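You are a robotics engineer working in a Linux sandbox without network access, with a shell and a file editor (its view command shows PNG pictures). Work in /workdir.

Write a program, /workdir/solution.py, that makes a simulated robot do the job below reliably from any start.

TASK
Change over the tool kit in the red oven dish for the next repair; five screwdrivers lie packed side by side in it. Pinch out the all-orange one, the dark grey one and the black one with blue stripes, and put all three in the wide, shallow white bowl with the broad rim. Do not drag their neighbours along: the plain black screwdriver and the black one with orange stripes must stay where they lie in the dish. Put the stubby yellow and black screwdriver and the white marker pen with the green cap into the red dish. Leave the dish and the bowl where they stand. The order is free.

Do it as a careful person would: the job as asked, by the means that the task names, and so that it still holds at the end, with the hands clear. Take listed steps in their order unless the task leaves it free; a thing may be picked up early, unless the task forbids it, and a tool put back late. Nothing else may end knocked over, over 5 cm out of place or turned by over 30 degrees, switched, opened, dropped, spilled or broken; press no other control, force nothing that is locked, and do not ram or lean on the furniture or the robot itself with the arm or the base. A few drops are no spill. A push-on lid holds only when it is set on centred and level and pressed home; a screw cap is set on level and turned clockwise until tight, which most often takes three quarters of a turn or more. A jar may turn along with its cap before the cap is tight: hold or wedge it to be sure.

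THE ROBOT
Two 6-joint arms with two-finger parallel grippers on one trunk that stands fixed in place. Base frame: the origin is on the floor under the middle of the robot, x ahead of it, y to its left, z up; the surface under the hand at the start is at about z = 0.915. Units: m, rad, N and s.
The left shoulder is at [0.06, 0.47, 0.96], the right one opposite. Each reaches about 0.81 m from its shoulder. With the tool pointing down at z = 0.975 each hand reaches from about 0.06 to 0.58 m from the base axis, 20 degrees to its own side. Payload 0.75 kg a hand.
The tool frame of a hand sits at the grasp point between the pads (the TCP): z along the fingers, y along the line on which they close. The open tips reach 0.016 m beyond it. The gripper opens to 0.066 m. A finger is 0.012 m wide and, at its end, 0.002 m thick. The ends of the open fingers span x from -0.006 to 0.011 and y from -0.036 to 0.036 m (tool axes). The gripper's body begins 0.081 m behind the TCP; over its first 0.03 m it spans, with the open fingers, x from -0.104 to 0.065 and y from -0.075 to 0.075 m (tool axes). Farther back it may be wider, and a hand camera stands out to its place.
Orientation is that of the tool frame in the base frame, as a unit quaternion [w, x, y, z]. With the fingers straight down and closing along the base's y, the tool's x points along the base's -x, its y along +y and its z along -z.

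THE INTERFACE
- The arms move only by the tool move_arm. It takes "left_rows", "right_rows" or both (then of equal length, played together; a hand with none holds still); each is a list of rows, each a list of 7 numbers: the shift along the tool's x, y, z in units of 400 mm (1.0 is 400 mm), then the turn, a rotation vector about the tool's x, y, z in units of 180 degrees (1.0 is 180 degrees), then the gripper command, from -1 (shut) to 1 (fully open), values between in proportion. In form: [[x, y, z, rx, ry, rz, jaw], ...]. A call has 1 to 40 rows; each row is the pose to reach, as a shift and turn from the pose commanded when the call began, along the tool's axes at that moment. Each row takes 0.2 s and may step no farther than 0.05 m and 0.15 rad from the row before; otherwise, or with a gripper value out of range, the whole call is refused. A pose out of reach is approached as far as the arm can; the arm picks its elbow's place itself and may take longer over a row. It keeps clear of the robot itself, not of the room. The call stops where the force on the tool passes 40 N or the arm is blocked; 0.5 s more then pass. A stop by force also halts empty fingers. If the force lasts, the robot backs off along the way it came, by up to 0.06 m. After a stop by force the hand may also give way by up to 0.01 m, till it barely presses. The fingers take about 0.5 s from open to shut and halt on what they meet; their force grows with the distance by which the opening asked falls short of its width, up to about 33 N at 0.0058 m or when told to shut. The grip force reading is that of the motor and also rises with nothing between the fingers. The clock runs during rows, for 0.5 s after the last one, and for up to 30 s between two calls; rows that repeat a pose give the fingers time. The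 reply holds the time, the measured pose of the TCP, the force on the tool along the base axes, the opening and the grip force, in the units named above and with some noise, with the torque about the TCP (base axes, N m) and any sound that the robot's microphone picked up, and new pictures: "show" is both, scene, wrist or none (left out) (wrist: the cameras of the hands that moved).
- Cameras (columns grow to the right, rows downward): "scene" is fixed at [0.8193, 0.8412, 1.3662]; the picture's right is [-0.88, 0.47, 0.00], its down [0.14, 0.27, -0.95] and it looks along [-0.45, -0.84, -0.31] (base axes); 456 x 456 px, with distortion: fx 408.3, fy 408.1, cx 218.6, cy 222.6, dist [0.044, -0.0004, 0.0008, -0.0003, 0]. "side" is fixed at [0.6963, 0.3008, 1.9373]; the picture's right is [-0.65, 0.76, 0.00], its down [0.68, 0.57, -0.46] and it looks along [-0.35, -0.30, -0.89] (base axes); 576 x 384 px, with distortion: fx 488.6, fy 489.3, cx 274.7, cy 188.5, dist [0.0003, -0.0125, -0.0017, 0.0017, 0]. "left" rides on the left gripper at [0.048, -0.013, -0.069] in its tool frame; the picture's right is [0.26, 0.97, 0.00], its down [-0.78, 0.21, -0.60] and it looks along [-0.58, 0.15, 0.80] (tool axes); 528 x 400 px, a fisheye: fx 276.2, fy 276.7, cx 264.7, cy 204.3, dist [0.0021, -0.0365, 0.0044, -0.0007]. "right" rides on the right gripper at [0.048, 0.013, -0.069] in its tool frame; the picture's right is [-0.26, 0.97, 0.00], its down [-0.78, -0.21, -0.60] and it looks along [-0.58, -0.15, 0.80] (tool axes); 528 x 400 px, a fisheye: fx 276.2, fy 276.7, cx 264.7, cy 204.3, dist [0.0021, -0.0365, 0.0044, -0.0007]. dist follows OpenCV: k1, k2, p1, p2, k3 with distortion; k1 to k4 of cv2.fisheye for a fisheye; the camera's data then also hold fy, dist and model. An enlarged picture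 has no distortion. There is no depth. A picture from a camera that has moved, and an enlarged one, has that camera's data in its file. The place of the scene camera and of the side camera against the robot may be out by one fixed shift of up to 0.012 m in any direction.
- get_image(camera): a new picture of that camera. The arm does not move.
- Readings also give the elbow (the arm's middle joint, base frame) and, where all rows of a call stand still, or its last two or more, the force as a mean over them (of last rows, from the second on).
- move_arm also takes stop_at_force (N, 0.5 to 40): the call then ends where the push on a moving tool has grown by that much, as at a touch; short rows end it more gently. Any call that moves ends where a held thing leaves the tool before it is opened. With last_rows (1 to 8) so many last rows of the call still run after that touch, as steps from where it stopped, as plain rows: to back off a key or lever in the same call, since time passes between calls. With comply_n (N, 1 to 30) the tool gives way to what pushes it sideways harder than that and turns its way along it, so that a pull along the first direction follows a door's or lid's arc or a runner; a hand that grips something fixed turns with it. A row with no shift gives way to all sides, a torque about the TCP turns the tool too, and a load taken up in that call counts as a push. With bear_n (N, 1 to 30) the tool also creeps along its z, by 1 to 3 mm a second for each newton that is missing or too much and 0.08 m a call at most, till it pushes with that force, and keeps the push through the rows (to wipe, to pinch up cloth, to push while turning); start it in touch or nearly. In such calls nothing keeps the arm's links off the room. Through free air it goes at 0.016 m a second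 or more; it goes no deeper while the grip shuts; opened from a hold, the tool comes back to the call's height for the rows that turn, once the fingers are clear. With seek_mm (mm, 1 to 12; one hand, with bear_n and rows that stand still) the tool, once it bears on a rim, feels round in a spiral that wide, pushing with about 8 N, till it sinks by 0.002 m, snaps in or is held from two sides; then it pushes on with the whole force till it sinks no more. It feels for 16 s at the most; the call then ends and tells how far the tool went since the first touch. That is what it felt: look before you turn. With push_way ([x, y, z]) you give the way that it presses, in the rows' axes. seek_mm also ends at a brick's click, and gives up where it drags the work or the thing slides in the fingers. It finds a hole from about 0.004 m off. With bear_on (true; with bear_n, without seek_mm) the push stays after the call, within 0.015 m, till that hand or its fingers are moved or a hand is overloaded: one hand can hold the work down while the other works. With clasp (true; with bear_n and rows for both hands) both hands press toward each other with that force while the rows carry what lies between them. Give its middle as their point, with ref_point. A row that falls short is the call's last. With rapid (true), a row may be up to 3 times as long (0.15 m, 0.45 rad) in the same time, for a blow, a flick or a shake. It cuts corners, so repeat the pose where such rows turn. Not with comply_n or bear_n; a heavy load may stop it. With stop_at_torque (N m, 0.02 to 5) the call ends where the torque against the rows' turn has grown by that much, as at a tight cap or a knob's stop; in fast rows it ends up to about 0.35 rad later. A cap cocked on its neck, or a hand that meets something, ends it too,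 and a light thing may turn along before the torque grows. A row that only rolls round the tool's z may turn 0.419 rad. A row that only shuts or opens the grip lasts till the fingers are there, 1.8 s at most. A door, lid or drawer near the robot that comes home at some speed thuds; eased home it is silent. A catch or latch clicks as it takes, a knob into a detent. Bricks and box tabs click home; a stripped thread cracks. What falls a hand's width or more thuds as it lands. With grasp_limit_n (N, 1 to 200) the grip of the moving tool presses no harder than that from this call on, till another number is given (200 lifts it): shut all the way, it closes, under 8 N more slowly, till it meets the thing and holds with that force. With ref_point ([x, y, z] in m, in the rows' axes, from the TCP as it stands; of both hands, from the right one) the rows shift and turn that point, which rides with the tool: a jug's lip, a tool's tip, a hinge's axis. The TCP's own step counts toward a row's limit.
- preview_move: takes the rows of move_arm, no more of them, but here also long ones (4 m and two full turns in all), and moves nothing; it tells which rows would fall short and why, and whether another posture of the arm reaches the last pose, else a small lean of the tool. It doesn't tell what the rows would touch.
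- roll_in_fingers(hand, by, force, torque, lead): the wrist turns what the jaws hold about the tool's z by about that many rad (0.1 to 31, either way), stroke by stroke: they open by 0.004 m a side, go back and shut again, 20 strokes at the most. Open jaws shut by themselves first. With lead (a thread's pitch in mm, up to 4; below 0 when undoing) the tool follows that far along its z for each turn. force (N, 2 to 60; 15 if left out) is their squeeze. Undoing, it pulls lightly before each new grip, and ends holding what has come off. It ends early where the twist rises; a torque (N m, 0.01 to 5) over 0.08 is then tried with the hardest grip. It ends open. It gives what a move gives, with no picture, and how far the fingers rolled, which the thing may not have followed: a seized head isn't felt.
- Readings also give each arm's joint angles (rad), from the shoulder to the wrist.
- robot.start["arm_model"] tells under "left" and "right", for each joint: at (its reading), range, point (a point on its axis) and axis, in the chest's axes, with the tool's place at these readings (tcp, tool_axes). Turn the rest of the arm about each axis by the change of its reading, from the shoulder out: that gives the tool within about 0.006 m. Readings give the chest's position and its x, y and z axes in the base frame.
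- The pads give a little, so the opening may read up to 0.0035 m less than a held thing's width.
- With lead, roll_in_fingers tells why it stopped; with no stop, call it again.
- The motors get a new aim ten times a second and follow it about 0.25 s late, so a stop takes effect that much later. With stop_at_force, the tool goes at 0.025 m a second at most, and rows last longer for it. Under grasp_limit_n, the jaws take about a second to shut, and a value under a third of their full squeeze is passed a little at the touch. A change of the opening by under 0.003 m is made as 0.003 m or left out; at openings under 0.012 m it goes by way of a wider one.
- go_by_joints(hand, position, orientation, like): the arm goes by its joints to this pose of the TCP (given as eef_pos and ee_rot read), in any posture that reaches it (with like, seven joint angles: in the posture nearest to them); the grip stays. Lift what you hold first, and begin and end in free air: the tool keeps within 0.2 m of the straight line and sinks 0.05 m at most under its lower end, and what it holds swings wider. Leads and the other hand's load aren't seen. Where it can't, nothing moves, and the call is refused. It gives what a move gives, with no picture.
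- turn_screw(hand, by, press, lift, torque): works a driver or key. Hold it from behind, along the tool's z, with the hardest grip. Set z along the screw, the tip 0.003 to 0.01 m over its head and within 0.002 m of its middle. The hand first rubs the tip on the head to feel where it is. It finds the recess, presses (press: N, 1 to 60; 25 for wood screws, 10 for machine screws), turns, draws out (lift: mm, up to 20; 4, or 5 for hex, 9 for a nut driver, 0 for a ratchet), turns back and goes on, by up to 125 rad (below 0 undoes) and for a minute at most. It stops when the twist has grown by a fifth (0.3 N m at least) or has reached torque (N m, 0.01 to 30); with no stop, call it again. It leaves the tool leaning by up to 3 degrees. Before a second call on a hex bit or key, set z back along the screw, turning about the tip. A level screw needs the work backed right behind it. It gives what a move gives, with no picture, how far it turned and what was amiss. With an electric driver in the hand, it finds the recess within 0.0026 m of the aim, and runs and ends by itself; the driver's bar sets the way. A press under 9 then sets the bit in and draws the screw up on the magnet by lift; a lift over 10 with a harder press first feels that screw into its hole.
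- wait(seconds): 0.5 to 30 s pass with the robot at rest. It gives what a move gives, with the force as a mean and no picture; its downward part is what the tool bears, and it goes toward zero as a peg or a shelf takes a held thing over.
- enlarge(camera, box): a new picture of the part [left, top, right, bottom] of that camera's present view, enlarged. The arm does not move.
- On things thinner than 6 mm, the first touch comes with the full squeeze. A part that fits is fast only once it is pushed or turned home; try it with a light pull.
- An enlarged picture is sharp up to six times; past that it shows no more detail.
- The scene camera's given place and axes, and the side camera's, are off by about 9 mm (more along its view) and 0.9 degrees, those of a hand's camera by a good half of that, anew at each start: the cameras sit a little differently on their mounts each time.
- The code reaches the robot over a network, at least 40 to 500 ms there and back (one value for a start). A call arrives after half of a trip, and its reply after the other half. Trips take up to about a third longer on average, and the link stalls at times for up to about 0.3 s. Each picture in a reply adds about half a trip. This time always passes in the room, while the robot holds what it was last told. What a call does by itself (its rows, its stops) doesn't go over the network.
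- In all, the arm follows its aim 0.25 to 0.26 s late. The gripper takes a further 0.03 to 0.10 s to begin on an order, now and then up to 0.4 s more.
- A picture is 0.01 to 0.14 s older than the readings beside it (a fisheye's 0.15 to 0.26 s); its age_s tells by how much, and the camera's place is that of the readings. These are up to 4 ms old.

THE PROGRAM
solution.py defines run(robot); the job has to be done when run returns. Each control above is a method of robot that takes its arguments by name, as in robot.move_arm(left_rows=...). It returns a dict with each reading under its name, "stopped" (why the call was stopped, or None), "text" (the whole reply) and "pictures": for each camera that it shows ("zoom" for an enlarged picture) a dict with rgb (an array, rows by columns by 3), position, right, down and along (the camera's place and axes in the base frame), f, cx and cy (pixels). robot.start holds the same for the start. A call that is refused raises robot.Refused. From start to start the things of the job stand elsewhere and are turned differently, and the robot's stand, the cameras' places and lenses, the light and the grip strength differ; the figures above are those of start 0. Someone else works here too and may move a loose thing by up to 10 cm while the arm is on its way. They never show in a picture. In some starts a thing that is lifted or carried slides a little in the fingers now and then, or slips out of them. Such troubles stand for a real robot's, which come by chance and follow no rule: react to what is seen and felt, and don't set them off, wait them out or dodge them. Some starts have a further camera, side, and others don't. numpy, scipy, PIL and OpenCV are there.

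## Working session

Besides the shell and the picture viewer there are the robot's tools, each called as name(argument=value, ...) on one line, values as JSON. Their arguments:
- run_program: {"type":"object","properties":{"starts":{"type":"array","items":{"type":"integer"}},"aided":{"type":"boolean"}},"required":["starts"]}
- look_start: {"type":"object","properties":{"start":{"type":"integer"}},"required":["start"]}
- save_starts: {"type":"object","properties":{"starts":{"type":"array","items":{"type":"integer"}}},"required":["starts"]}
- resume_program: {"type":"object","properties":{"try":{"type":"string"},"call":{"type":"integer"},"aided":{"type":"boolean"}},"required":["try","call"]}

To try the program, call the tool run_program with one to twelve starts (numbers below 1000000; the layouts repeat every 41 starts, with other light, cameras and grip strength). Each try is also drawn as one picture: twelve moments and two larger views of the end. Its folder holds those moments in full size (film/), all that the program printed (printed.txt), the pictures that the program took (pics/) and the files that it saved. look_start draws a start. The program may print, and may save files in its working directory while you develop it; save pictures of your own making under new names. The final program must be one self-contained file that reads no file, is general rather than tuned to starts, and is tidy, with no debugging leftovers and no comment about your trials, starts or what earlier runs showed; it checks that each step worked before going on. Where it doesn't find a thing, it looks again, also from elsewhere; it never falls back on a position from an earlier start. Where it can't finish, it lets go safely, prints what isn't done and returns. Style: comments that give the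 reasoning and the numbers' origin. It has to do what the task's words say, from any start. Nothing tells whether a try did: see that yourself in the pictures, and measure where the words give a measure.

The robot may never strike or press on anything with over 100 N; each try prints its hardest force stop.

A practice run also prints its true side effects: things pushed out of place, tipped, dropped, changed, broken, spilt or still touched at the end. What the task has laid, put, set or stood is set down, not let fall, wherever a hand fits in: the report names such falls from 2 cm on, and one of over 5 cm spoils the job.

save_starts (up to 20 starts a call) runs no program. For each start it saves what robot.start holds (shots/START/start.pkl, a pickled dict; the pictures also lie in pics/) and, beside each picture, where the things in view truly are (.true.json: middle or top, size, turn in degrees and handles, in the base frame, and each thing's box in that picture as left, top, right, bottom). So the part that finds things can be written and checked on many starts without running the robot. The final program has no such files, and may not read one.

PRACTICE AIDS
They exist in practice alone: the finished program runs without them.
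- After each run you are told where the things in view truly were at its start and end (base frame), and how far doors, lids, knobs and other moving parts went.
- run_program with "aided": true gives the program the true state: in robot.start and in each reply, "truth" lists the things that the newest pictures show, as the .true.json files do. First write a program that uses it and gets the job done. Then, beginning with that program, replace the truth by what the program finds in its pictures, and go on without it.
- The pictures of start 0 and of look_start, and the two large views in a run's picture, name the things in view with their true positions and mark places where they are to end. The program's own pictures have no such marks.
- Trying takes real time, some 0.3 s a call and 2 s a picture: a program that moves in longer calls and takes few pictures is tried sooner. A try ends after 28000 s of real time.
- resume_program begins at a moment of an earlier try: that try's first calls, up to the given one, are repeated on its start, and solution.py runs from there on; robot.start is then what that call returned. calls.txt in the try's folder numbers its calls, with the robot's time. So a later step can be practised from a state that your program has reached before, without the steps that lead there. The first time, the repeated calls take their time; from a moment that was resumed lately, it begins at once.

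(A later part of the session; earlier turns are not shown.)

```bash
cd /workdir && cat src/g_scene.py src/h_job.py
```

```text
# ----------------------------------------------------------------------------------------------
# What is where
# ----------------------------------------------------------------------------------------------

@dataclass(frozen=True)
class Vessel:
    """The dish or the bowl, as the filter sees it."""
    name: str
    part: range         # its numbers in the filter's state
    rim: callable
    layer: str          # the layer that falls across the rim's edge,
    contrast: float     # by at least this much,
    share: float        # along at least this share of what is in sight


DISH = Vessel("red dish", range(12, 15), dish_rim, "unred", 15, 0.5)
BOWL = Vessel("white bowl", range(15, 17), bowl_rim, "white", 8, 0.35)
PATTERNS = {kind: Pattern(kind) for kind in (BLUE, STRIPED, ORANGE, GREY, BLACK, STUBBY, PEN)}
GOALS = {**dict.fromkeys(TO_BOWL, BOWL), **dict.fromkeys(TO_DISH + TO_STAY, DISH)}
TWINS = {GREY, BLACK}
# The top, as far as the arms reach over it.
CELLS = np.stack(grid(np.arange(0.24, 0.86, 0.03), np.arange(-0.6, 0.61, 0.03), TOP + 0.015), 1)


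class Scene:
    """Where everything is, and how far off each hand's reading is.

    The rims are large and of known size and height, so a sight of one fixes the camera against it
    to a millimetre or two.  One Kalman filter holds both hands' errors, the dish and the bowl.
    """

    def __init__(self, robot):
        self.arms = [Arm(robot, side) for side in ("left", "right")]
        # The description gives the hands' errors as some millimetres and 2 to 6 degrees.
        self.state = np.zeros(17)
        self.covariance = np.diag(np.r_[np.tile(np.repeat([0.06, 0.007], 3), 2), np.ones(5)] ** 2)
        self.postures = {arm: arm.joints(*arm.read) for arm in self.arms}
        self.lies = {}                          # how each thing lay when it was last seen
        self.lost = {DISH, BOWL, *PATTERNS}     # not seen yet, or missed where it was
        self.seen = {}                          # the scores of the things in the newest view
        self.swept = {}                         # the cells of the top where each was sought in vain
        self.told_apart = False
        self.taken = set()                      # things that a hand has had
        for arm in self.arms:
            arm.find_mount(robot.start["pictures"][arm.side])
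        for arm in self.arms:
            self.seek(self.study(arm, robot.start["pictures"][arm.side]), self.lost & set(TO_DISH))

    @property
    def dish(self):
        return self.state[DISH.part]

    @property
    def bowl(self):
        return self.state[BOWL.part]

    def hand_part(self, arm):
        return 6 * self.arms.index(arm) + np.arange(6)

    def is_oriented(self, arm):
        """Whether this hand's lean has been measured yet."""
        return self.covariance.diagonal()[self.hand_part(arm)[:2]].max() < 0.045 ** 2

    def place_of(self, thing):
        """Where a thing or a vessel was last seen; None if never."""
        if thing in self.lies:
            return self.lies[thing].at(PATTERNS[thing].middle if thing is not PEN else thing.balance)
        if thing in (DISH, BOWL) and self.state[thing.part].any():
            return np.r_[self.state[thing.part][:2], TOP + 0.015]
        return None

    def vessel_at(self, point):
        if outside_rim(self.dish, point) < 0:
            return DISH
        return BOWL if np.linalg.norm(point[:2] - self.bowl) < BOWL_RADIUS - 0.02 else None

    def relief(self, centre, without):
        return Relief(centre, self.dish, self.bowl,
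                      {kind: lie for kind, lie in self.lies.items() if kind is not without})

    def look(self, arm):
        """Take a picture with the hand at rest, and bring all that it shows up to date."""
        arm.send(arm.aim[0][None], arm.aim[1][None], show="wrist")
        return self.study(arm, arm.reply["pictures"][arm.side])

    def study(self, arm, picture):
        whole = view = View(arm.camera(picture), arm.opening)
        if arm.load:
            whole.camera = whole.seen_from(arm.read, arm.error)
            view = whole.without(whole.hidden_by(arm.load, arm.hold.lie(*arm.pose), 0.004))
        # The error drifts with the posture: by up to 1 degree and 3.5 mm over a long move.
        posture, part = arm.joints(*arm.read), self.hand_part(arm)
        way = min(1, np.abs(posture - self.postures[arm]).sum())
        self.covariance[part, part] += np.repeat([0.003 + 0.016 * way, 0.0005 + 0.003 * way], 3) ** 2
        self.postures[arm] = posture
        for vessel in (DISH, BOWL):
            if self.place_of(DISH) is not None or vessel is DISH:
                self.find_rim(arm, view, vessel)
        whole.camera = view.camera = view.seen_from(arm.read, arm.error)
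        self.seen = {}
        for kind in PATTERNS:
            if kind in self.lies:
                self.track(view, kind)
        return whole

    def in_sight(self, arm, view, vessel, state):
        """The share of the rim that the view would show."""
        view.camera = view.seen_from(arm.read, state[self.hand_part(arm)])
        rim = vessel.rim(state[vessel.part])
        near = np.linalg.norm(rim - view.camera.position, axis=1) < 0.6
        return (np.isfinite(view.read("value", rim)) & near).mean()

    def fit_rim(self, arm, view, vessel, start, anew):
        """The filter after one rim's measurement, and the share of the rim that lies on edges.

        Anew, what was known of that vessel's place is forgotten.  The share is 0 for a bad fit.
        """
        prior, covariance = self.state.copy(), self.covariance.copy()
        if anew:
            prior[vessel.part] = start[vessel.part]
            covariance[vessel.part] = covariance[:, vessel.part] = 0
            covariance[vessel.part, vessel.part] = 0.2 ** 2
        part = self.hand_part(arm)
        outline = (lambda x: ring_trace(view.seen_from(arm.read, x[part]), vessel.rim(x[vessel.part])),
                   view.layer(vessel.layer), vessel.contrast)
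        state, after, share = fit_outline(*outline, start, prior, covariance, (22, 14, 9, 5, 3, 3))
        # Over six degrees of freedom a squared distance of 50 is far beyond chance.
        surprise = (state - prior) @ np.linalg.solve(covariance, state - prior)
        least = max(vessel.share * self.in_sight(arm, view, vessel, state), 0.35 if anew else 0.1)
        return (share if share > least and surprise < 50 else 0), state, after

    def find_rim(self, arm, view, vessel):
        known = self.place_of(vessel) is not None
        sight = self.in_sight(arm, view, vessel, self.state) if known else 0
        best = self.fit_rim(arm, view, vessel, self.state, False) if sight > 0.12 else (0,)
        if vessel in self.lost or (sight > 0.5 and best[0] < 0.7 * sight):
            view.camera = view.seen_from(arm.read, arm.error)
            spot = spot_dish(view) if vessel is DISH else spot_bowl(view, self.dish)
            if spot is not None:
                start = self.state.copy()
                start[vessel.part] = spot
                if vessel is DISH:      # the dish looks the same after half a turn
                    start[14] = self.dish[2] + wrap(2 * (spot[2] - self.dish[2])) / 2
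                # Either the hand is farther off than was thought, or the vessel has been moved.
                for anew in (False, True) if known else (True,):
                    fit = self.fit_rim(arm, view, vessel, start, anew)
                    if fit[0] > 1.2 * best[0]:
                        best = fit
        if best[0]:
            self.lost.discard(vessel)
            self.adopt(*best[1:])
        elif sight > 0.6:
            self.lost.add(vessel)

    def adopt(self, state, covariance):
        """Take the filter's new state.  Things were measured against the rims, and go with them."""
        spin = turn((state[14] - self.dish[2]) * UP)
        for kind, lie in self.lies.items():
            part = (BOWL if self.vessel_at(self.place_of(kind)) is BOWL else DISH).part[:2]
            butt = np.r_[state[part], 0] + spin @ (lie.butt - np.r_[self.state[part], 0])
            self.lies[kind] = Lie(butt, spin @ lie.axis)
        self.state, self.covariance = state, covariance
        for arm in self.arms:
            arm.error = state[self.hand_part(arm)]

    def is_free(self, kind, points):
        """Whether this thing's handle can be at these points: not where another's is."""
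        free = np.ones(points.shape[:-1], bool)
        for other, lie in self.lies.items():
            if other is not kind and (other not in self.lost or {kind, other} == TWINS):
                offset = points[..., :2] - lie.at(PATTERNS[other].middle)[:2]
                along = np.clip(offset @ lie.axis[:2], -0.02, 0.02)
                free &= np.linalg.norm(offset - np.multiply.outer(along, lie.axis[:2]), axis=-1) > 0.013
        return free

    def without_others(self, view, kind):
        """With the other things hidden, so that this one cannot claim a neighbour's handle or shaft."""
        for other, lie in self.lies.items():
            if other is not kind and other not in self.lost:
                view = view.without(view.hidden_by(other, lie, 0))
        return view

    def track(self, view, kind):
        """Measure a thing again where it lay, if the view shows that place well."""
        pattern, lie = PATTERNS[kind], self.lies[kind]
        if not view.shows_well(lie.at(pattern.middle)):
            return
        view = view.beside(self.dish, self.vessel_at(self.place_of(kind)) is DISH)
        alone = self.without_others(view, kind)
        if pattern.evidence(alone, lie.butt[None], lie.axis[None])[1][:2].min() > 0.45:
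            lie = pattern.refine(alone, lie, 0.003)
            self.lost.add(kind)
            self.offer(kind, lie, pattern.judge(view, alone, lie, False) * self.is_free(kind, lie.at(pattern.middle)))

    def offer(self, kind, lie, score):
        """Of the poses that one view allows, the best counts."""
        if score > self.seen.get(kind, 0):
            self.lies[kind], self.seen[kind] = lie, score
            self.lost.discard(kind)
            self.swept.pop(kind, None)

    def seek(self, view, kinds):
        """Search the whole of the newest view for these things."""
        if self.place_of(DISH) is None:
            return
        around = CELLS[:, None] + 0.05 * direction(np.arange(8) * np.pi / 4)
        swept = (np.isfinite(view.beside(self.dish, False).read("value", around))
                 & view.shows_well(around)).all(1) | (outside_rim(self.dish, CELLS) < 0)
        for kind in (kind for kind in PATTERNS if kind in kinds):
            pattern = PATTERNS[kind]
            self.swept[kind] = self.swept.get(kind, False) | swept
            # Until a thing has been seen, the task says which side of the dish's wall it is on.
            for inside in (True, False) if kind in self.lies else (kind not in TO_DISH,):
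                zone = view.beside(self.dish, inside)
                alone = self.without_others(zone, kind)
                for lie in pattern.search(alone, self.dish, self.bowl, lambda xy: self.is_free(kind, xy)):
                    vessel = self.vessel_at(lie.at(pattern.middle))
                    if (vessel is DISH) == inside:
                        # Where they were put, things lie across one another and each shows less.
                        expected = kind in self.taken and vessel is GOALS[kind]
                        self.offer(kind, lie, pattern.judge(zone, alone, lie, not expected))
        self.tell_apart(view)

    def tell_apart(self, view):
        """The grey and the plain black screwdriver differ in shade alone, by 28% or more."""
        if TWINS <= set(self.seen) and all(self.vessel_at(self.place_of(k)) is DISH for k in TWINS):
            ratio = PATTERNS[GREY].shade(view, self.lies[GREY]) / PATTERNS[BLACK].shade(view, self.lies[BLACK])
            if ratio < 1 / 1.14:
                self.lies[GREY], self.lies[BLACK] = self.lies[BLACK], self.lies[GREY]
            self.told_apart |= abs(np.log(ratio)) > np.log(1.14)
        if not self.told_apart:
            for kind in TWINS:
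                self.lies.pop(kind, None)
                self.seen.pop(kind, None)
                self.lost.add(kind)


# ----------------------------------------------------------------------------------------------
# The job
# ----------------------------------------------------------------------------------------------

CLEAR = DISH_RIM + 0.065        # the empty hand travels above this, well over all that is in play
TRIES = 7                       # for each thing


def backed_off(move, height):
    """Back along the fingers from a grasp or release up to this height, with the place in view."""
    return move.position - move.axes @ [-0.014, 0, max(0.105, (height - move.position[2]) / -move.axes[2, 2])]


class Job:
    def __init__(self, robot):
        self.scene = Scene(robot)
        self.arms = self.scene.arms
        self.grasp = None       # the newest one
        self.shy = set()        # things that the hand could not see as it came for them

    def is_done(self, kind):
        scene = self.scene
        return kind in set(scene.lies) - scene.lost and scene.vessel_at(scene.place_of(kind)) is GOALS[kind]

    # Getting about

    def safe_height(self, arm):
        """A held thing may pivot in the fingers, so even hanging down it must clear the dish's rim."""
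        if not arm.load:
            return CLEAR
        ends = arm.hold.butt + np.outer([0, arm.load.length], arm.hold.axes[:, 0])
        return max(CLEAR, DISH_RIM + 0.01 + np.linalg.norm(ends, axis=1).max())

    def rise(self, arm):
        """Straight up to the height for travel; gently for as long as something may be near."""
        position, axes = arm.pose
        height = self.safe_height(arm) - position[2]
        if height > 0.05:
            arm.move(arm.above(position, axes, 0.035), axes, step=0.012)
        if height > 0.012:
            arm.move(arm.above(position, axes, height), axes)

    def travel(self, arm, position, axes, within):
        for other in self.arms:
            if other is not arm:
                self.park(other)
        self.rise(arm)
        height = self.safe_height(arm) - position[2]
        arm.move(arm.above(position, axes, max(height, 0)), axes, 0.03 if arm.load else 0.045, within)

    def park(self, arm):
        """High on its own side, out of the other arm's way."""
        position = np.array([0.28, 0.9 * arm.shoulder[1], TOP + 0.245])
        if np.linalg.norm(arm.pose[0] - position) > 0.08:
            self.rise(arm)
            arm.move(arm.above(*arm.pose, max(0, position[2] - 0.04 - arm.pose[0][2])), arm.pose[1], 0.045)
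            arm.move(position, DOWNWARD, 0.045, 0.05)

    # Looking

    def view(self, place, distance, kinds, arm=None):
        """Look at a place, with the arm that is nearer unless one is given, and seek these things."""
        scene = self.scene
        arm = arm or min(self.arms, key=lambda arm: np.linalg.norm(place - arm.shoulder)
                         + 0.3 * np.linalg.norm(place - arm.pose[0]))
        if not arm.load:
            arm.jaw = FULL_OPENING
        self.travel(arm, *arm.viewpoint(place, distance), 0.04)
        view = scene.look(arm)
        scene.seek(view, kinds | {kind for kind in TO_DISH if kind in scene.lost and kind not in scene.lies})

    def places_to_look(self, thing):
        """Places and distances: round where it should be, then wherever no view has reached yet."""
        scene = self.scene
        last, dish = scene.place_of(thing), scene.place_of(DISH)
        if last is None and thing in TO_BOWL + TO_STAY:
            last = dish
        if last is not None:
            yield from ((last, 0.22), (last, 0.28))
            yield from ((last + 0.05 * way, 0.19) for way in direction(np.radians([180, 60, 300])))
        centre = next(place for place in (last, dish, CELLS.mean(0)) if place is not None)
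        worth = np.exp(-np.linalg.norm(CELLS - centre, axis=1) / 0.2)
        # A view from 27 cm takes in some 15 cm round its place, so these overlap.
        places = list(np.stack(grid([0.38, 0.58, 0.76], np.arange(-0.48, 0.5, 0.24), TOP + 0.015), 1))
        while places:
            unseen = worth * (1.02 - scene.swept.get(thing, False))
            gains = [unseen[np.linalg.norm(CELLS - place, axis=1) < 0.15].sum() for place in places]
            yield places.pop(np.argmax(gains)), 0.27

    def find(self, *wanted, arm=None):
        """Look from one place after another till none of these is lost."""
        for thing in wanted:
            places = self.places_to_look(thing)
            while thing in self.scene.lost:
                place = next(places, None)
                if place is None:
                    raise Setback(f"the {thing.name} was not found")
                self.view(*place, self.scene.lost & set(wanted), arm)

    # Moving one thing

    def spots(self, kind, source):
        """The relief round the thing's goal, and the ways to set it down there."""
        scene = self.scene
        relief = scene.relief(scene.place_of(GOALS[kind]), kind)
        if GOALS[kind] is DISH:
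            return relief, dish_spots(relief, kind, scene.dish, source)
        first = not any(self.is_done(other) for other in TO_BOWL)
        return relief, bowl_spots(relief, kind, scene.bowl, 0 if first else 0.03)

    def pick(self, kind):
        """Pinch the thing and lift it clear.  Returns the arm that has it."""
        scene = self.scene
        source = scene.place_of(kind)
        _, arm, grasp, _ = best_transfer(self.arms, scene.relief(source, kind), kind,
                                         scene.lies[kind], *self.spots(kind, source))
        if arm is None:
            raise Setback(f"the {kind.name} is out of reach")
        note("== plan", SHORT[kind], arm.side, _.cost, grasp.cost, grasp.hold.axes[:, 0].round(2), grasp.hold.butt.round(3), grasp.axes[:, 2].round(2))
        if not scene.is_oriented(arm):
            self.view((scene.place_of(DISH) + source) / 2, 0.27, set(), arm)
        arm.jaw = FULL_OPENING
        self.travel(arm, backed_off(grasp, CLEAR), grasp.axes, 0.008)
        scene.seek(scene.look(arm), {kind})
        if kind not in scene.seen and kind not in self.shy:
            self.shy.add(kind)
            scene.lost.add(kind)
        grasp = self.aim_again(arm, kind, grasp)

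        # A last look from 35 mm, where the hand's error is all but that of the grasp itself.
        arm.jaw = grasp.opening
        arm.move(arm.above(grasp.position, grasp.axes, 0.075), grasp.axes, 0.02)
        arm.move(arm.above(grasp.position, grasp.axes, 0.035), grasp.axes, 0.015, 0.004)
        scene.look(arm)
        grasp = self.aim_again(arm, kind, grasp)
        arm.jaw = grasp.opening
        if np.linalg.norm((arm.pose[0] - arm.above(grasp.position, grasp.axes, 0.035))[:2]) > 0.004:
            arm.move(arm.above(grasp.position, grasp.axes, 0.03), grasp.axes, 0.01, 0.003)
        scene.lost.add(kind)        # whatever happens now, it has to be seen again
        scene.taken.add(kind)
        arm.move(grasp.position, grasp.axes, 0.01, 0.003)
        note("at grasp", ((arm.pose[0] - grasp.position) * 1e3).round(1))

        # The pads give by up to 3.5 mm, and the thing may be pinched a little off the planned place.
        arm.set_jaw(0)
        note("shut", arm.opening, grasp.hold.width, arm.reply[arm.side + "_grip_force"])
        if not 0.7 * grasp.hold.width - 0.0025 < arm.opening < grasp.hold.width + 0.005:
            arm.snags.append((grasp.position, grasp.axes))
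            arm.set_jaw(max(grasp.opening, arm.opening + 0.006))
            raise Setback(f"the fingers missed the {kind.name}")
        arm.load, arm.hold, self.grasp = kind, grasp.hold, grasp
        scene.lost.discard(kind)
        del scene.lies[kind]
        self.rise(arm)
        return arm

    def aim_again(self, arm, kind, grasp):
        """The same grasp on the thing as it has just been seen."""
        scene = self.scene
        if kind in scene.lost:
            raise Setback(f"the {kind.name} is not seen where it was")
        lie = scene.lies[kind]
        again = best_grasp(arm, scene.relief(lie.at(kind.balance), kind), grasp.hold, lie)
        note("again", kind in scene.seen, again.cost, ((again.position - grasp.position) * 1e3).round(1))
        if (np.linalg.norm(again.position - grasp.position) > 0.025 or again.cost > grasp.cost + 40
                or np.linalg.norm(rotvec(again.axes @ grasp.axes.T)) > 0.6):
            raise Setback(f"the {kind.name} has moved")
        return again

    def plan_release(self, arm, planned=None):
        kind = arm.load
        self.find(GOALS[kind], arm=arm)
        relief, spots = self.spots(kind, self.grasp.position)
        release = best_release(arm, relief, arm.hold, spots, planned)
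        note("release", release.cost, release.position)
        if not np.isfinite(release.cost):
            raise Setback(f"the {GOALS[kind].name} is out of reach")
        return release

    def check_hold(self, arm):
        """Look how the thing sits in the fingers now."""
        view, hold = self.scene.look(arm), arm.hold
        arm.hold, score = PATTERNS[arm.load].in_fingers(view, arm.pose, hold)
        note("inhand", score, np.degrees(rotvec(arm.hold.axes @ hold.axes.T)[1]), ((arm.hold.butt - hold.butt) * 1e3).round(1))

    def place(self, arm):
        """Set the held thing down at its goal, and see where it has come to rest."""
        kind, release = arm.load, self.plan_release(arm)
        for _ in range(3):
            self.travel(arm, backed_off(release, self.safe_height(arm)), release.axes, 0.015)
            self.check_hold(arm)
            planned, release = release, self.plan_release(arm, release)
            if np.linalg.norm(rotvec(release.axes @ planned.axes.T)) < 0.3:
                break
        self.set_down(arm, release)
        self.view(self.scene.place_of(GOALS[kind]), 0.19, {kind}, arm)

    def set_down(self, arm, release):
        position, axes = release.position, release.axes
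        arm.move(arm.above(position, axes, 0.075), axes, 0.02)
        arm.move(arm.above(position, axes, 0.03), axes, 0.015, 0.006)
        arm.move(position, axes, 0.008, 0.005)
        note("at release", ((arm.pose[0] - position) * 1e3).round(1))
        self.unload(arm)
        arm.set_jaw(release.opening)
        self.rise(arm)

    def unload(self, arm):
        """The thing leaves the hand here, and is lost till it is seen again."""
        kind, arm.load = arm.load, None
        lie = arm.hold.lie(*arm.pose)
        if arm.pose[0][2] > DISH_RIM + 0.03:
            lie = Lie(np.r_[lie.butt[:2], TOP + 0.02], direction(heading_of(lie.axis)))
        self.scene.lies[kind] = lie
        self.scene.lost.add(kind)

    def transfer(self, kind):
        for _ in range(TRIES):
            try:
                arm = next((arm for arm in self.arms if arm.load), None)
                if arm is None:
                    self.find(DISH, BOWL, kind)
                    if self.is_done(kind):
                        return
                    arm = self.pick(kind)
                self.place(arm)
            except Setback as setback:
                note("SETBACK", setback)
                for arm in self.arms:
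                    if arm.is_bereft():
                        self.unload(arm)

    def work(self):
        self.find(DISH, *TO_BOWL, *TO_STAY)
        for _ in range(2):
            for kind in TO_BOWL + TO_DISH:
                self.transfer(kind)
        for arm in self.arms:
            self.park(arm)
        for kind in TO_BOWL + TO_DISH:
            if not self.is_done(kind):
                print(f"Not done: the {kind.name} is not seen in the {GOALS[kind].name}.")


def run(robot):
    Job(robot).work()
```

```bash
cd /workdir && cat tools/build.sh tools/truth.py tools/watch.py tools/devlog.py tools/n.sh tools/calls.py tools/show.py tools/lib.py tools/replay.py tools/plan_test.py tools/summ.py; ls runs | tail -20
```

```text
#!/bin/sh
# build.sh [extra dev files...] : src/*.py (+ extras) -> solution.py
cd /workdir && cat src/*.py "$@" | python -c "
import sys; open('solution.py','w').write(sys.stdin.read().rstrip()+'\n')"
python -m py_compile solution.py && wc -l solution.py
TRUE={'black and blue cross-head screwdriver':BLUE,'black and orange flat screwdriver':STRIPED,'grey cross-head screwdriver':GREY,'orange flat screwdriver':ORANGE,'plain black flat screwdriver':BLACK,'stubby screwdriver':STUBBY,'marker pen':PEN}
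SHORT={BLUE:'blue',STRIPED:'strip',GREY:'grey',ORANGE:'orange',BLACK:'black',STUBBY:'stubby',PEN:'pen'}
def from_truth(ts):
    dish=bowl=None; L={}
    for t in ts:
        if t['name']=='oven dish': dish=np.r_[t['centre'][:2],np.radians(t['yaw'])]
        if t['name']=='pasta bowl': bowl=np.array(t['centre'][:2])
        if t['name'] in TRUE:
            k=TRUE[t['name']]; a=direction(np.radians(t['yaw'])); L[k]=Lie(np.array(t['centre'])-a*k.length/2,a)
    return dish,bowl,L


_study = Scene.study
_T = {}
def _report(S, arm, tag):
    ts = arm.reply.get('truth')
    s = f'{tag} {arm.side[0]} z={arm.read[0][2]:.3f} err={np.round(arm.error * 1e3).astype(int)} lost={[SHORT.get(k, k.name[:5]) for k in S.lost]}'
    if ts:
        _T.update({t['name']: t for t in ts}); d, b, _ = from_truth(_T.values()); Lt = from_truth(ts)[2]
        if d is not None and S.place_of(DISH) is not None:
            dd = S.dish.copy(); dd[2] = d[2] + wrap(2 * (dd[2] - d[2])) / 2
            def off(p, q): return np.round(1e3 * np.r_[in_dish_axes(dd, p) - in_dish_axes(d, q), (p - q)[2:]]).astype(int)
            if b is not None and S.place_of(BOWL) is not None: s += ' bowl%s' % off(S.bowl, b)
            for k, sc in S.seen.items():
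                if k in Lt: s += ' %s %.2f%s' % (SHORT[k], sc, off(S.lies[k].at(k.length / 2), Lt[k].at(k.length / 2)))
            if arm.load in Lt: s += ' HELD%s' % off(arm.hold.lie(*arm.pose).at(arm.load.length / 2), Lt[arm.load].at(arm.load.length / 2)) + ' slope %.0f tilt %s' % (np.degrees(np.arcsin(arm.hold.lie(*arm.pose).axis[2])), [t.get('tilt') for t in ts if TRUE.get(t['name']) is arm.load][0])
    else: s += ' ' + ' '.join('%s %.2f' % (SHORT[k], sc) for k, sc in S.seen.items())
    note(s)
def _wstudy(S, arm, picture):
    v = _study(S, arm, picture); S._arm = arm; _report(S, arm, 'look'); return v
Scene.study = _wstudy
_seek = Scene.seek
def _wseek(S, view, kinds):
    _seek(S, view, kinds)
    if kinds: _report(S, S._arm, 'seek')
Scene.seek = _wseek


import pickle as _pickle, traceback as _tb, time as _time
class _Logged:
    def __init__(s, robot):
        s._r = robot; s.start = robot.start; s.Refused = robot.Refused
        s.log = [('start', {}, robot.start)]
    def __getattr__(s, name):
        f = getattr(s._r, name)
        def call(**kw):
            r = f(**kw); s.log.append((name, kw, r))
            if r.get('stopped'): note('STOP', name, r['stopped'])
            return r
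        return call
_notes = []
_LOG = [None]
def note(*a):
    np.set_printoptions(precision=4, suppress=True, linewidth=200)
    n = len(_LOG[0].log) - 1 if _LOG[0] else 0
    _notes.append('%3d ' % n + ' '.join(('%.4f' % x) if isinstance(x, (float, np.floating)) else str(x) for x in a))
_run = run
def run(robot):
    r = _LOG[0] = _Logged(robot); t0 = _time.process_time()
    try:
        _run(r)
    except Exception:
        note(_tb.format_exc()); print('CRASH', _tb.format_exc()[-400:])
    note('cpu', _time.process_time() - t0)
    open('notes.txt', 'w').write('\n'.join(_notes) + '\n')
    _pickle.dump(r.log, open('log.pkl', 'wb'))
#!/bin/sh
# n.sh RUN FROM TO : notes
awk -v a=${2:-0} -v b=${3:-9999} '$1+0>=a && $1+0<=b' /workdir/runs/$1/notes.txt | sed 's/err=\[[^]]*\]//; s/lost=\[\] //; s/np.float64//g; s/array//g; s/  */ /g' | cut -c1-${4:-200}
exec(open('/workdir/tools/lib.py').read())
L=load(sys.argv[1]); a,b=int(sys.argv[2]),int(sys.argv[3])
arms={h:Arm(FakeRobot(L[0][2]),h) for h in('left','right')}
for i in range(a,b+1):
    m,kw,r=L[i]
    for h in arms:
        if h+'_rows' in kw:
            A=arms[h]; A.take(r); print(i,h[0],len(kw[h+'_rows']),A.read[0].round(3),'z',A.read[1][:,2].round(2),'q',np.array(r[h+'_joint angles']).round(2),'F',np.array(r[h+'_force']).round(0),round(r[h+'_opening'],4),r['stopped'] or '',[l for l in r['text'].split('\n') if not l.startswith(('left','right','chest','time','truth')) and 'pics' not in l][:2])
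import sys,pickle; sys.path.insert(0,'tools')
from mont import mont
run=sys.argv[1]; L=pickle.load(open(f'runs/{run}/log.pkl','rb'))
ids=[int(x) for x in sys.argv[2].split(',')] if len(sys.argv)>2 and sys.argv[2]!='all' else [i for i,l in enumerate(L) if l[2].get('pictures')]
ims=[];lab=[]
for i in ids:
    for c,p in L[i][2]['pictures'].items():
        if i==0 and c!='right': continue
        ims.append(p['rgb'][...,::-1].copy()); lab.append(f'{i} {c}')
mont(ims,'view/a.png',int(sys.argv[3]) if len(sys.argv)>3 else 3,float(sys.argv[4]) if len(sys.argv)>4 else 1,lab)
import sys,glob,pickle,time,os
sys.path.insert(0,'/workdir/tools')
exec(''.join(open(f).read() for f in sorted(glob.glob('/workdir/src/*.py'))))
exec(open('/workdir/tools/truth.py').read())
np.set_printoptions(precision=4,suppress=True,linewidth=200)
from mont import mont
class FakeRobot:
    def __init__(s,start): s.start=start
def load(run): return pickle.load(open(glob.glob(f'/workdir/runs/{run}*')[0]+'/log.pkl','rb'))
def note(*a): print(*a)
def draw(im,cam,kind,lie,col,z=1,off=(0,0)):
    s=np.unique(np.r_[kind.stations]); P=lie.at(s); n=unit(np.cross(lie.axis,P-cam.position))*kind.radius(s)[:,None]
    px=(cam.project(np.r_[P+n,(P-n)[::-1]])-off+.5)*z-.5
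    cv2.polylines(im,[np.rint(px*8).astype(np.int32)],True,col,1,cv2.LINE_AA,3)
def crop(pic,cam,kind,lies,size=300):
    c=cam.project(lies[0].at(np.array([-.02,kind.length/2,kind.length+.01]))); h=int(min(max(np.abs(c-c[1]).max(),40),200)); o=(c[1]-h).astype(int)
    im=cv2.warpAffine(pic['rgb'][...,::-1],np.array([[1,0,-o[0]],[0,1,-o[1]]],float),(2*h,2*h)); z=size/(2*h); im=cv2.resize(im,(size,size),interpolation=cv2.INTER_CUBIC)
    for l,col in zip(lies,((0,255,0),(255,0,255))): draw(im,cam,kind,l,col,z,o)
    return im
# replay the pictures of logged runs through the Scene; compare with truth relative to the dish
exec(open('/workdir/tools/lib.py').read())
from multiprocessing import Pool
cv2.setNumThreads(1)
def one(f):
    L=pickle.load(open(f,'rb')); t0=time.time(); S=Scene(FakeRobot(L[0][2])); T={}; out=[f]
    def rep(i,h):
        d,b,Lt=from_truth(T.values()); s=f'{i:3d} {h[0]} lost={[SHORT.get(k,k.name[:5]) for k in S.lost]}'
        if d is not None and S.place_of(DISH) is not None:
            s+=' dish %s'%np.round((S.dish-d)*1e3).astype(int)
            dd=S.dish.copy(); dd[2]=d[2]+wrap(2*(dd[2]-d[2]))/2
            if b is not None and S.place_of(BOWL) is not None: s+=' bowl %s'%np.round((in_dish_axes(dd,S.bowl)-in_dish_axes(d,b))*1e3).astype(int)
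            for k,l in S.lies.items():
                if k in Lt: s+=' %s %d'%(SHORT[k],1e3*np.linalg.norm(in_dish_axes(dd,l.at(k.length/2))-in_dish_axes(d,Lt[k].at(k.length/2))))
        out.append(s)
    for i,(m,kw,r) in enumerate(L):
        if not r.get('pictures'): continue
        T.update({t['name']:t for t in r['truth']})
        if i==0: rep(0,'-'); continue
        for a in S.arms:
            if a.side in r['pictures']:
                a.take(r); v=S.study(a,r['pictures'][a.side]); S.seek(v,set(S.lost)); rep(i,a.side)
    out.append('t %.1f'%(time.time()-t0)); return out
with Pool(2) as p:
    for o in p.map(one,sorted(glob.glob(f'/workdir/runs/{sys.argv[1]}*/log.pkl'))):
        print('\n'.join(o if len(sys.argv)>2 else o[:4]+o[-2:]))
exec(open('/workdir/tools/lib.py').read())
from summ import things
for s in map(int,sys.argv[1:]):
    r=FakeRobot(pickle.load(open(f'shots/{s}/start.pkl','rb'))); arms=[Arm(r,h) for h in ('left','right')]
    dish,bowl,L=from_truth(things(s).values())
    for kind in (BLUE,GREY,ORANGE,STUBBY,PEN):
        t0=time.time(); lie=L.pop(kind); rel=Relief(lie.at(kind.balance),dish,bowl,L)
        tob=kind in (BLUE,GREY,ORANGE); goal=Relief(bowl if tob else dish,dish,bowl,L)
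        sp=bowl_spots(goal,kind,bowl,0 if kind is BLUE else 0.03) if tob else dish_spots(goal,kind,dish,lie.butt)
        c,a,g,rl=best_transfer(arms,rel,kind,lie,goal,sp)
        if a is None: print(s,kind.name,'NONE'); continue
        h=g.hold; e=h.lie(rl.position,rl.axes); ref=np.r_[bowl if tob else dish[:2],0]
        a_,f_=goal.floor_under(kind,e.at(kind.balance)[None],heading_of(e.axis)[None]); sl=np.radians(np.arange(-24,25,1)); lv=np.array([level_at(a_,f_,x)[0] for x in sl]); sink=e.at(kind.balance)[2]-lv.min(); d=direction(heading_of(e.axis),sl[lv.argmin()]); L[kind]=Lie(np.r_[e.at(kind.balance)[:2],lv.min()]-kind.balance*d,d)
        print('%d %-6s %s g %.1f st %.3f ax %s op %.3f lean %d b %.2f| r %.1f lean %d b %.2f head %d slope %d com %s mid %.3f sink %.3f t %.1f'%(s,SHORT[kind],a.side[0],g.cost,-(h.butt@h.axes[:,0]),h.axes[::2,0].round(2),g.opening,np.degrees(np.arccos(-g.axes[2,2])),a.joints(g.position,g.axes)[2],rl.cost,np.degrees(np.arccos(-rl.axes[2,2])),a.joints(rl.position,rl.axes)[2],np.degrees(heading_of(e.axis)),np.degrees(np.arcsin(e.axis[2])),(e.at(kind.balance)-ref).round(3),np.linalg.norm((e.at(kind.length/2)-ref)[:2]),sink,time.time()-t0))
import json,glob,pickle,sys
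import numpy as np
def things(s):
    d={}
    for f in glob.glob(f'/workdir/shots/{s}/pics/*.true.json'):
        for t in json.load(open(f))['things']: d[t['name']]=t
    return d
if __name__=='__main__':
  for s in range(int(sys.argv[1]),int(sys.argv[2])):
    d=things(s); st=pickle.load(open(f'/workdir/shots/{s}/start.pkl','rb'))
    print('==',s,list(st['pictures']),st['left_eef_pos'],st['right_eef_pos'],st['chest position'], st['pictures']['scene']['position'])
    for n in sorted(d): 
        t=d[n]; print('   %-40s'%n,{k:v for k,v in t.items() if k not in ('name','box','handles')}.values())
012_start18
012_start22
012_start23
012_start26
012_start30
012_start34
012_start37
012_start40
012_start83
012_start9
013_start0
013_start4
014_start0
014_start4
015_start108
015_start112
015_start26
015_start34
015_start37
015_start4
```

```bash
cd /workdir && tools/n.sh 015_start112 0 9999 230 | head -120; cat runs/015_start112/printed.txt | tail; ls runs/015_start112
```

```text
 0 look l z=1.186 lost=['grey', 'blue', 'stubby', 'orange', 'black', 'pen', 'strip'] bowl[1 1]
 0 seek l z=1.186 lost=['grey', 'blue', 'stubby', 'orange', 'black', 'strip'] bowl[1 1] pen 0.93[-3 0 0]
 0 look r z=1.161 lost=['grey', 'blue', 'stubby', 'orange', 'black', 'strip'] bowl[1 1]
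 0 seek r z=1.161 lost=['grey', 'blue', 'orange', 'black', 'strip'] bowl[1 1] stubby 0.99[ 1 7 -1]
 4 look l z=1.133 lost=['grey', 'blue', 'orange', 'black', 'strip'] bowl[1 0]
 4 seek l z=1.133 bowl[1 0] blue 0.79[ 4 3 -4] strip 0.70[3 1 0] orange 0.75[ 3 -1 -2] grey 0.75[ 3 1 -3] black 0.54[ 4 0 -4]
 4 == plan blue left 12.6243 9.1443 [-1. 0. -0.09] [0.119 0. 0.021] [ 0.3 0.16 -0.94]
 6 look l z=1.040 bowl[ 1 -1] blue 0.46[ 2 3 -5] strip 0.43[1 1 0] orange 0.55[ 1 1 -3] grey 0.25[ 2 2 -3] stubby 1.00[ 1 3 -1]
 6 seek l z=1.040 bowl[ 1 -1] blue 0.46[ 2 3 -5] strip 0.43[1 1 0] orange 0.55[ 1 1 -3] grey 0.25[ 2 2 -3] stubby 1.00[ 1 3 -1]
 6 again True 6.9760 [ 1. 0.5 -0.6]
 10 look l z=0.987 bowl[ 1 -1] blue 0.29[ 1 2 -6] strip 0.30[ 1 2 -1] grey 0.34[ 1 1 -3]
 10 again True 7.8232 [-3.5 1.6 -1.2]
 14 at grasp [ 0.3 0.8 -0.3]
 15 shut 0.0027 0.0052 22.9000
 17 release 12.1791 [0.5815 0.0565 0.9696]
 19 look l z=1.111 bowl[ 1 -1] HELD[ 2 6 -4] slope 4 tilt 19
 19 inhand 0.3739 -1.1459 [-3.2 0. 1. ]
 19 release 13.0196 [0.584 0.0562 0.9685]
 22 at release [-0.4 -2.3 3.5]
 27 look l z=1.071 bowl[ 1 -1] blue 0.53[-9 -9 10]
 27 seek l z=1.071 bowl[ 1 -1] blue 0.84[ 4 1 -2]
 27 == plan grey left 8.9437 7.6794 [-0.98 0. -0.17] [0.112 0. 0.03 ] [ 0.1 0.27 -0.96]
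 29 SETBACK the left hand did not get to its place
 29 == plan grey left 8.9437 7.6794 [-0.98 0. -0.17] [0.112 0. 0.03 ] [ 0.1 0.27 -0.96]
 31 SETBACK the left hand did not get to its place
 31 == plan grey left 8.9437 7.6794 [-0.98 0. -0.17] [0.112 0. 0.03 ] [ 0.1 0.27 -0.96]
 34 SETBACK the left hand did not get to its place
 34 == plan grey left 8.9437 7.6794 [-0.98 0. -0.17] [0.112 0. 0.03 ] [ 0.1 0.27 -0.96]
 36 SETBACK the left hand did not get to its place
 36 == plan grey left 8.9437 7.6794 [-0.98 0. -0.17] [0.112 0. 0.03 ] [ 0.1 0.27 -0.96]
 38 SETBACK the left hand did not get to its place
 38 == plan grey left 8.9437 7.6794 [-0.98 0. -0.17] [0.112 0. 0.03 ] [ 0.1 0.27 -0.96]
 40 SETBACK the left hand did not get to its place
 40 == plan grey left 8.9437 7.6794 [-0.98 0. -0.17] [0.112 0. 0.03 ] [ 0.1 0.27 -0.96]
 42 SETBACK the left hand did not get to its place
 42 == plan orange left 9.1712 5.8796 [ 0.87 -0. 0.5 ] [-0.082 0. -0.037] [-0. -0.43 -0.9 ]
 45 look l z=1.045 bowl[ 1 -1] orange 0.70[ 2 1 -2] grey 0.49[ 3 1 -4] black 0.85[ 2 -2 -5]
 45 seek l z=1.045 bowl[ 1 -1] orange 0.78[ 2 1 -2] grey 0.49[ 3 1 -4] black 0.85[ 2 -2 -5]
 45 again True 1.0571 [ 8. -1.8 -1.1]
 48 look l z=0.972 bowl[ 1 -1] orange 0.74[ 0 0 -3]
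 48 again True 5.3143 [-0.6 1.9 -0.9]
 49 at grasp [ 0.3 -0.1 2. ]
 50 shut 0.0194 0.0052 22.6000
 51 SETBACK the fingers missed the all-orange screwdriver
 56 look l z=1.149 bowl[ 1 -1] strip 0.45[ 3 -18 0] orange 0.88[ 4 1 -3] grey 0.45[ 1 2 -4] black 0.53[ 0 0 -3]
 56 seek l z=1.149 bowl[ 1 -1] strip 0.45[ 3 -18 0] orange 0.88[3 0 0] grey 0.45[ 1 2 -4] black 0.53[ 0 0 -3]
 56 == plan orange left 7.2093 6.6206 [-0.97 0. -0.26] [0.099 0. 0.037] [ 0.1 0.32 -0.94]
 58 SETBACK the left hand did not get to its place
 58 == plan orange left 7.2093 6.6206 [-0.97 0. -0.26] [0.099 0. 0.037] [ 0.1 0.32 -0.94]
 60 SETBACK the left hand did not get to its place
 60 == plan orange left 7.2093 6.6206 [-0.97 0. -0.26] [0.099 0. 0.037] [ 0.1 0.32 -0.94]
 62 SETBACK the left hand did not get to its place
 62 == plan orange left 7.2093 6.6206 [-0.97 0. -0.26] [0.099 0. 0.037] [ 0.1 0.32 -0.94]
 64 SETBACK the left hand did not get to its place
 64 == plan orange left 7.2093 6.6206 [-0.97 0. -0.26] [0.099 0. 0.037] [ 0.1 0.32 -0.94]
 66 SETBACK the left hand did not get to its place
 66 == plan orange left 7.2093 6.6206 [-0.97 0. -0.26] [0.099 0. 0.037] [ 0.1 0.32 -0.94]
 68 SETBACK the left hand did not get to its place
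 68 == plan stubby right 0.4000 0.4612 [ 0.94 -0. 0.34] [-0.016 0. -0. ] [ 0.24 0.05 -0.97]
 75 look r z=1.037 bowl[ 1 -1] blue 0.85[-2 -1 -2] stubby 0.99[-1 0 -2]
 75 seek r z=1.037 bowl[ 1 -1] blue 0.85[-2 -1 -2] stubby 0.99[-1 0 -3]
 75 again True 0.2307 [-2.1 0.4 -1.4]
 79 look r z=0.966 bowl[ 1 -1] stubby 0.96[-2 0 -3]
 79 again True 0.2437 [0.1 0.8 0. ]
 81 at grasp [ 0.2 1.7 -0.4]
 82 shut 0.0270 0.0320 23.1000
 84 release 0.4000 [ 0.3335 -0.0159 0.9437]
 88 look r z=1.066 bowl[ 1 -1] HELD[2 3 0] slope -7 tilt 9
 88 inhand 0.6002 1.7189 [ 1.1 -0. -0. ]
 88 release 0.5861 [ 0.3337 -0.0168 0.943 ]
 91 at release [0.4 3. 2.9]
 97 look r z=1.091 bowl[ 1 -1] strip 0.73[1 1 1] orange 0.96[ 1 0 -1] grey 0.64[-1 5 -5] black 0.84[ 1 -3 -2] stubby 0.70[-1 0 2]
 97 seek r z=1.091 bowl[ 1 -1] strip 0.73[1 1 1] orange 0.96[ 1 0 -1] grey 0.64[-1 5 -5] black 0.84[ 1 -3 -2] stubby 0.75[-2 1 0]
 97 == plan pen left 7.4591 1.1771 [ 0.98 -0. 0.17] [-0.063 0. -0.002] [ 0.14 0.12 -0.98]
102 look l z=1.037 bowl[ 1 -1] pen 0.90[2 2 2]
102 seek l z=1.037 bowl[ 1 -1] pen 0.90[2 2 2]
102 again True 0.0000 [ 2.9 -4.5 2.5]
106 look l z=0.965 bowl[ 1 -1] pen 0.76[3 1 2]
106 again True 0.0000 [-1.1 -1. 0. ]
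108 at grasp [-0.5 -2. -0.8]
109 shut 0.0158 0.0170 22.3000
111 release 7.4591 [0.3912 0.0097 0.9433]
115 look l z=1.049 bowl[ 1 -1] stubby 0.65[ 0 0 -1] HELD[-3 1 -1] slope 4 tilt 5
115 inhand 0.6737 0.0000 [-2.3 0. 1.6]
115 release 7.6434 [0.3911 0.0078 0.9455]
119 at release [ 2.1 0.7 -0.2]
125 look l z=1.104 bowl[ 1 -1] strip 0.74[3 0 1] orange 0.88[ 3 1 -1] grey 0.60[ 2 4 -6] black 0.79[ 2 -3 -1] stubby 0.39[-2 -4 -2] pen 0.79[-2 0 2]
125 seek l z=1.104 bowl[ 1 -1] strip 0.74[3 0 1] orange 0.88[ 3 1 -1] grey 0.60[ 2 4 -6] black 0.79[ 2 -3 -1] stubby 0.39[-2 -4 -2] pen 0.81[-2 0 3]
125 == plan grey left 11.4984 20.3567 [-1. 0. -0.09] [0.113 0. 0.017] [ 0.26 0.24 -0.93]
127 SETBACK the left hand did not get to its place
127 == plan grey left 11.4984 20.3567 [-1. 0. -0.09] [0.113 0. 0.017] [ 0.26 0.24 -0.93]
130 SETBACK the left hand did not get to its place
130 == plan grey left 11.4984 20.3567 [-1. 0. -0.09] [0.113 0. 0.017] [ 0.26 0.24 -0.93]
132 SETBACK the left hand did not get to its place
132 == plan grey left 11.4984 20.3567 [-1. 0. -0.09] [0.113 0. 0.017] [ 0.26 0.24 -0.93]
137 look l z=1.038 bowl[ 1 -1] strip 0.72[0 0 1] orange 0.62[-3 1 -2] grey 0.49[ 0 4 -7] pen 0.73[-4 1 3]
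137 seek l z=1.038 bowl[ 1 -1] strip 0.72[0 0 1] orange 0.62[-3 1 -2] grey 0.49[ 0 4 -7] pen 0.73[-4 1 3]
137 again True 20.9190 [ 0.4 1.2 -0.9]
142 look l z=0.966 bowl[ 1 -1] strip 0.55[-2 1 0] grey 0.35[10 6 -7]
142 again True 21.9288 [ 2.4 -9.3 0.5]
147 at grasp [ 3.6 -0. 11. ]
148 shut 0.0040 0.0052 22.9000
150 release 11.3858 [0.582 0.0632 0.9714]
152 look l z=1.094 bowl[ 0 -1] HELD[ 9 -11 -1] slope -2 tilt 18
152 inhand 0.4096 -63.0254 [-58.1 0. 121.6]
152 release 10.9964 [0.5499 0.0658 0.9775]
155 SETBACK the left hand did not get to its place
155 release 5.2585 [0.5499 0.0658 0.9775]
157 look l z=1.144 bowl[ 0 -1] strip 0.72[ 1 1 -1] HELD[ 2 32 -43] slope 14 tilt 53
157 inhand 0.3566 1.1459 [ 3.9 0. -0.5]
157 release 5.1079 [0.5488 0.0651 0.9769]
161 at release [-0.7 0. -4.6]
167 look l z=1.065 bowl[ 1 -1] blue 0.81[ 5 2 -3] grey 0.40[-4 -2 5]
167 seek l z=1.065 bowl[ 1 -1] blue 0.81[ 5 2 -3] grey 0.62[-15 -11 9]
167 == plan orange left 15.0496 7.0717 [-0.97 0. -0.26] [0.099 0. 0.037] [ 0.01 0.31 -0.95]
169 SETBACK the left hand did not get to its place
169 == plan orange left 15.0496 7.0717 [-0.97 0. -0.26] [0.099 0. 0.037] [ 0.01 0.31 -0.95]
171 SETBACK the left hand did not get to its place
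171 == plan orange left 15.0496 7.0717 [-0.97 0. -0.26] [0.099 0. 0.037] [ 0.01 0.31 -0.95]
173 SETBACK the left hand did not get to its place
Not done: the all-orange screwdriver is not seen in the white bowl.
calls.txt
film
film.png
log.pkl
notes.txt
pics
printed.txt
solution.py
```

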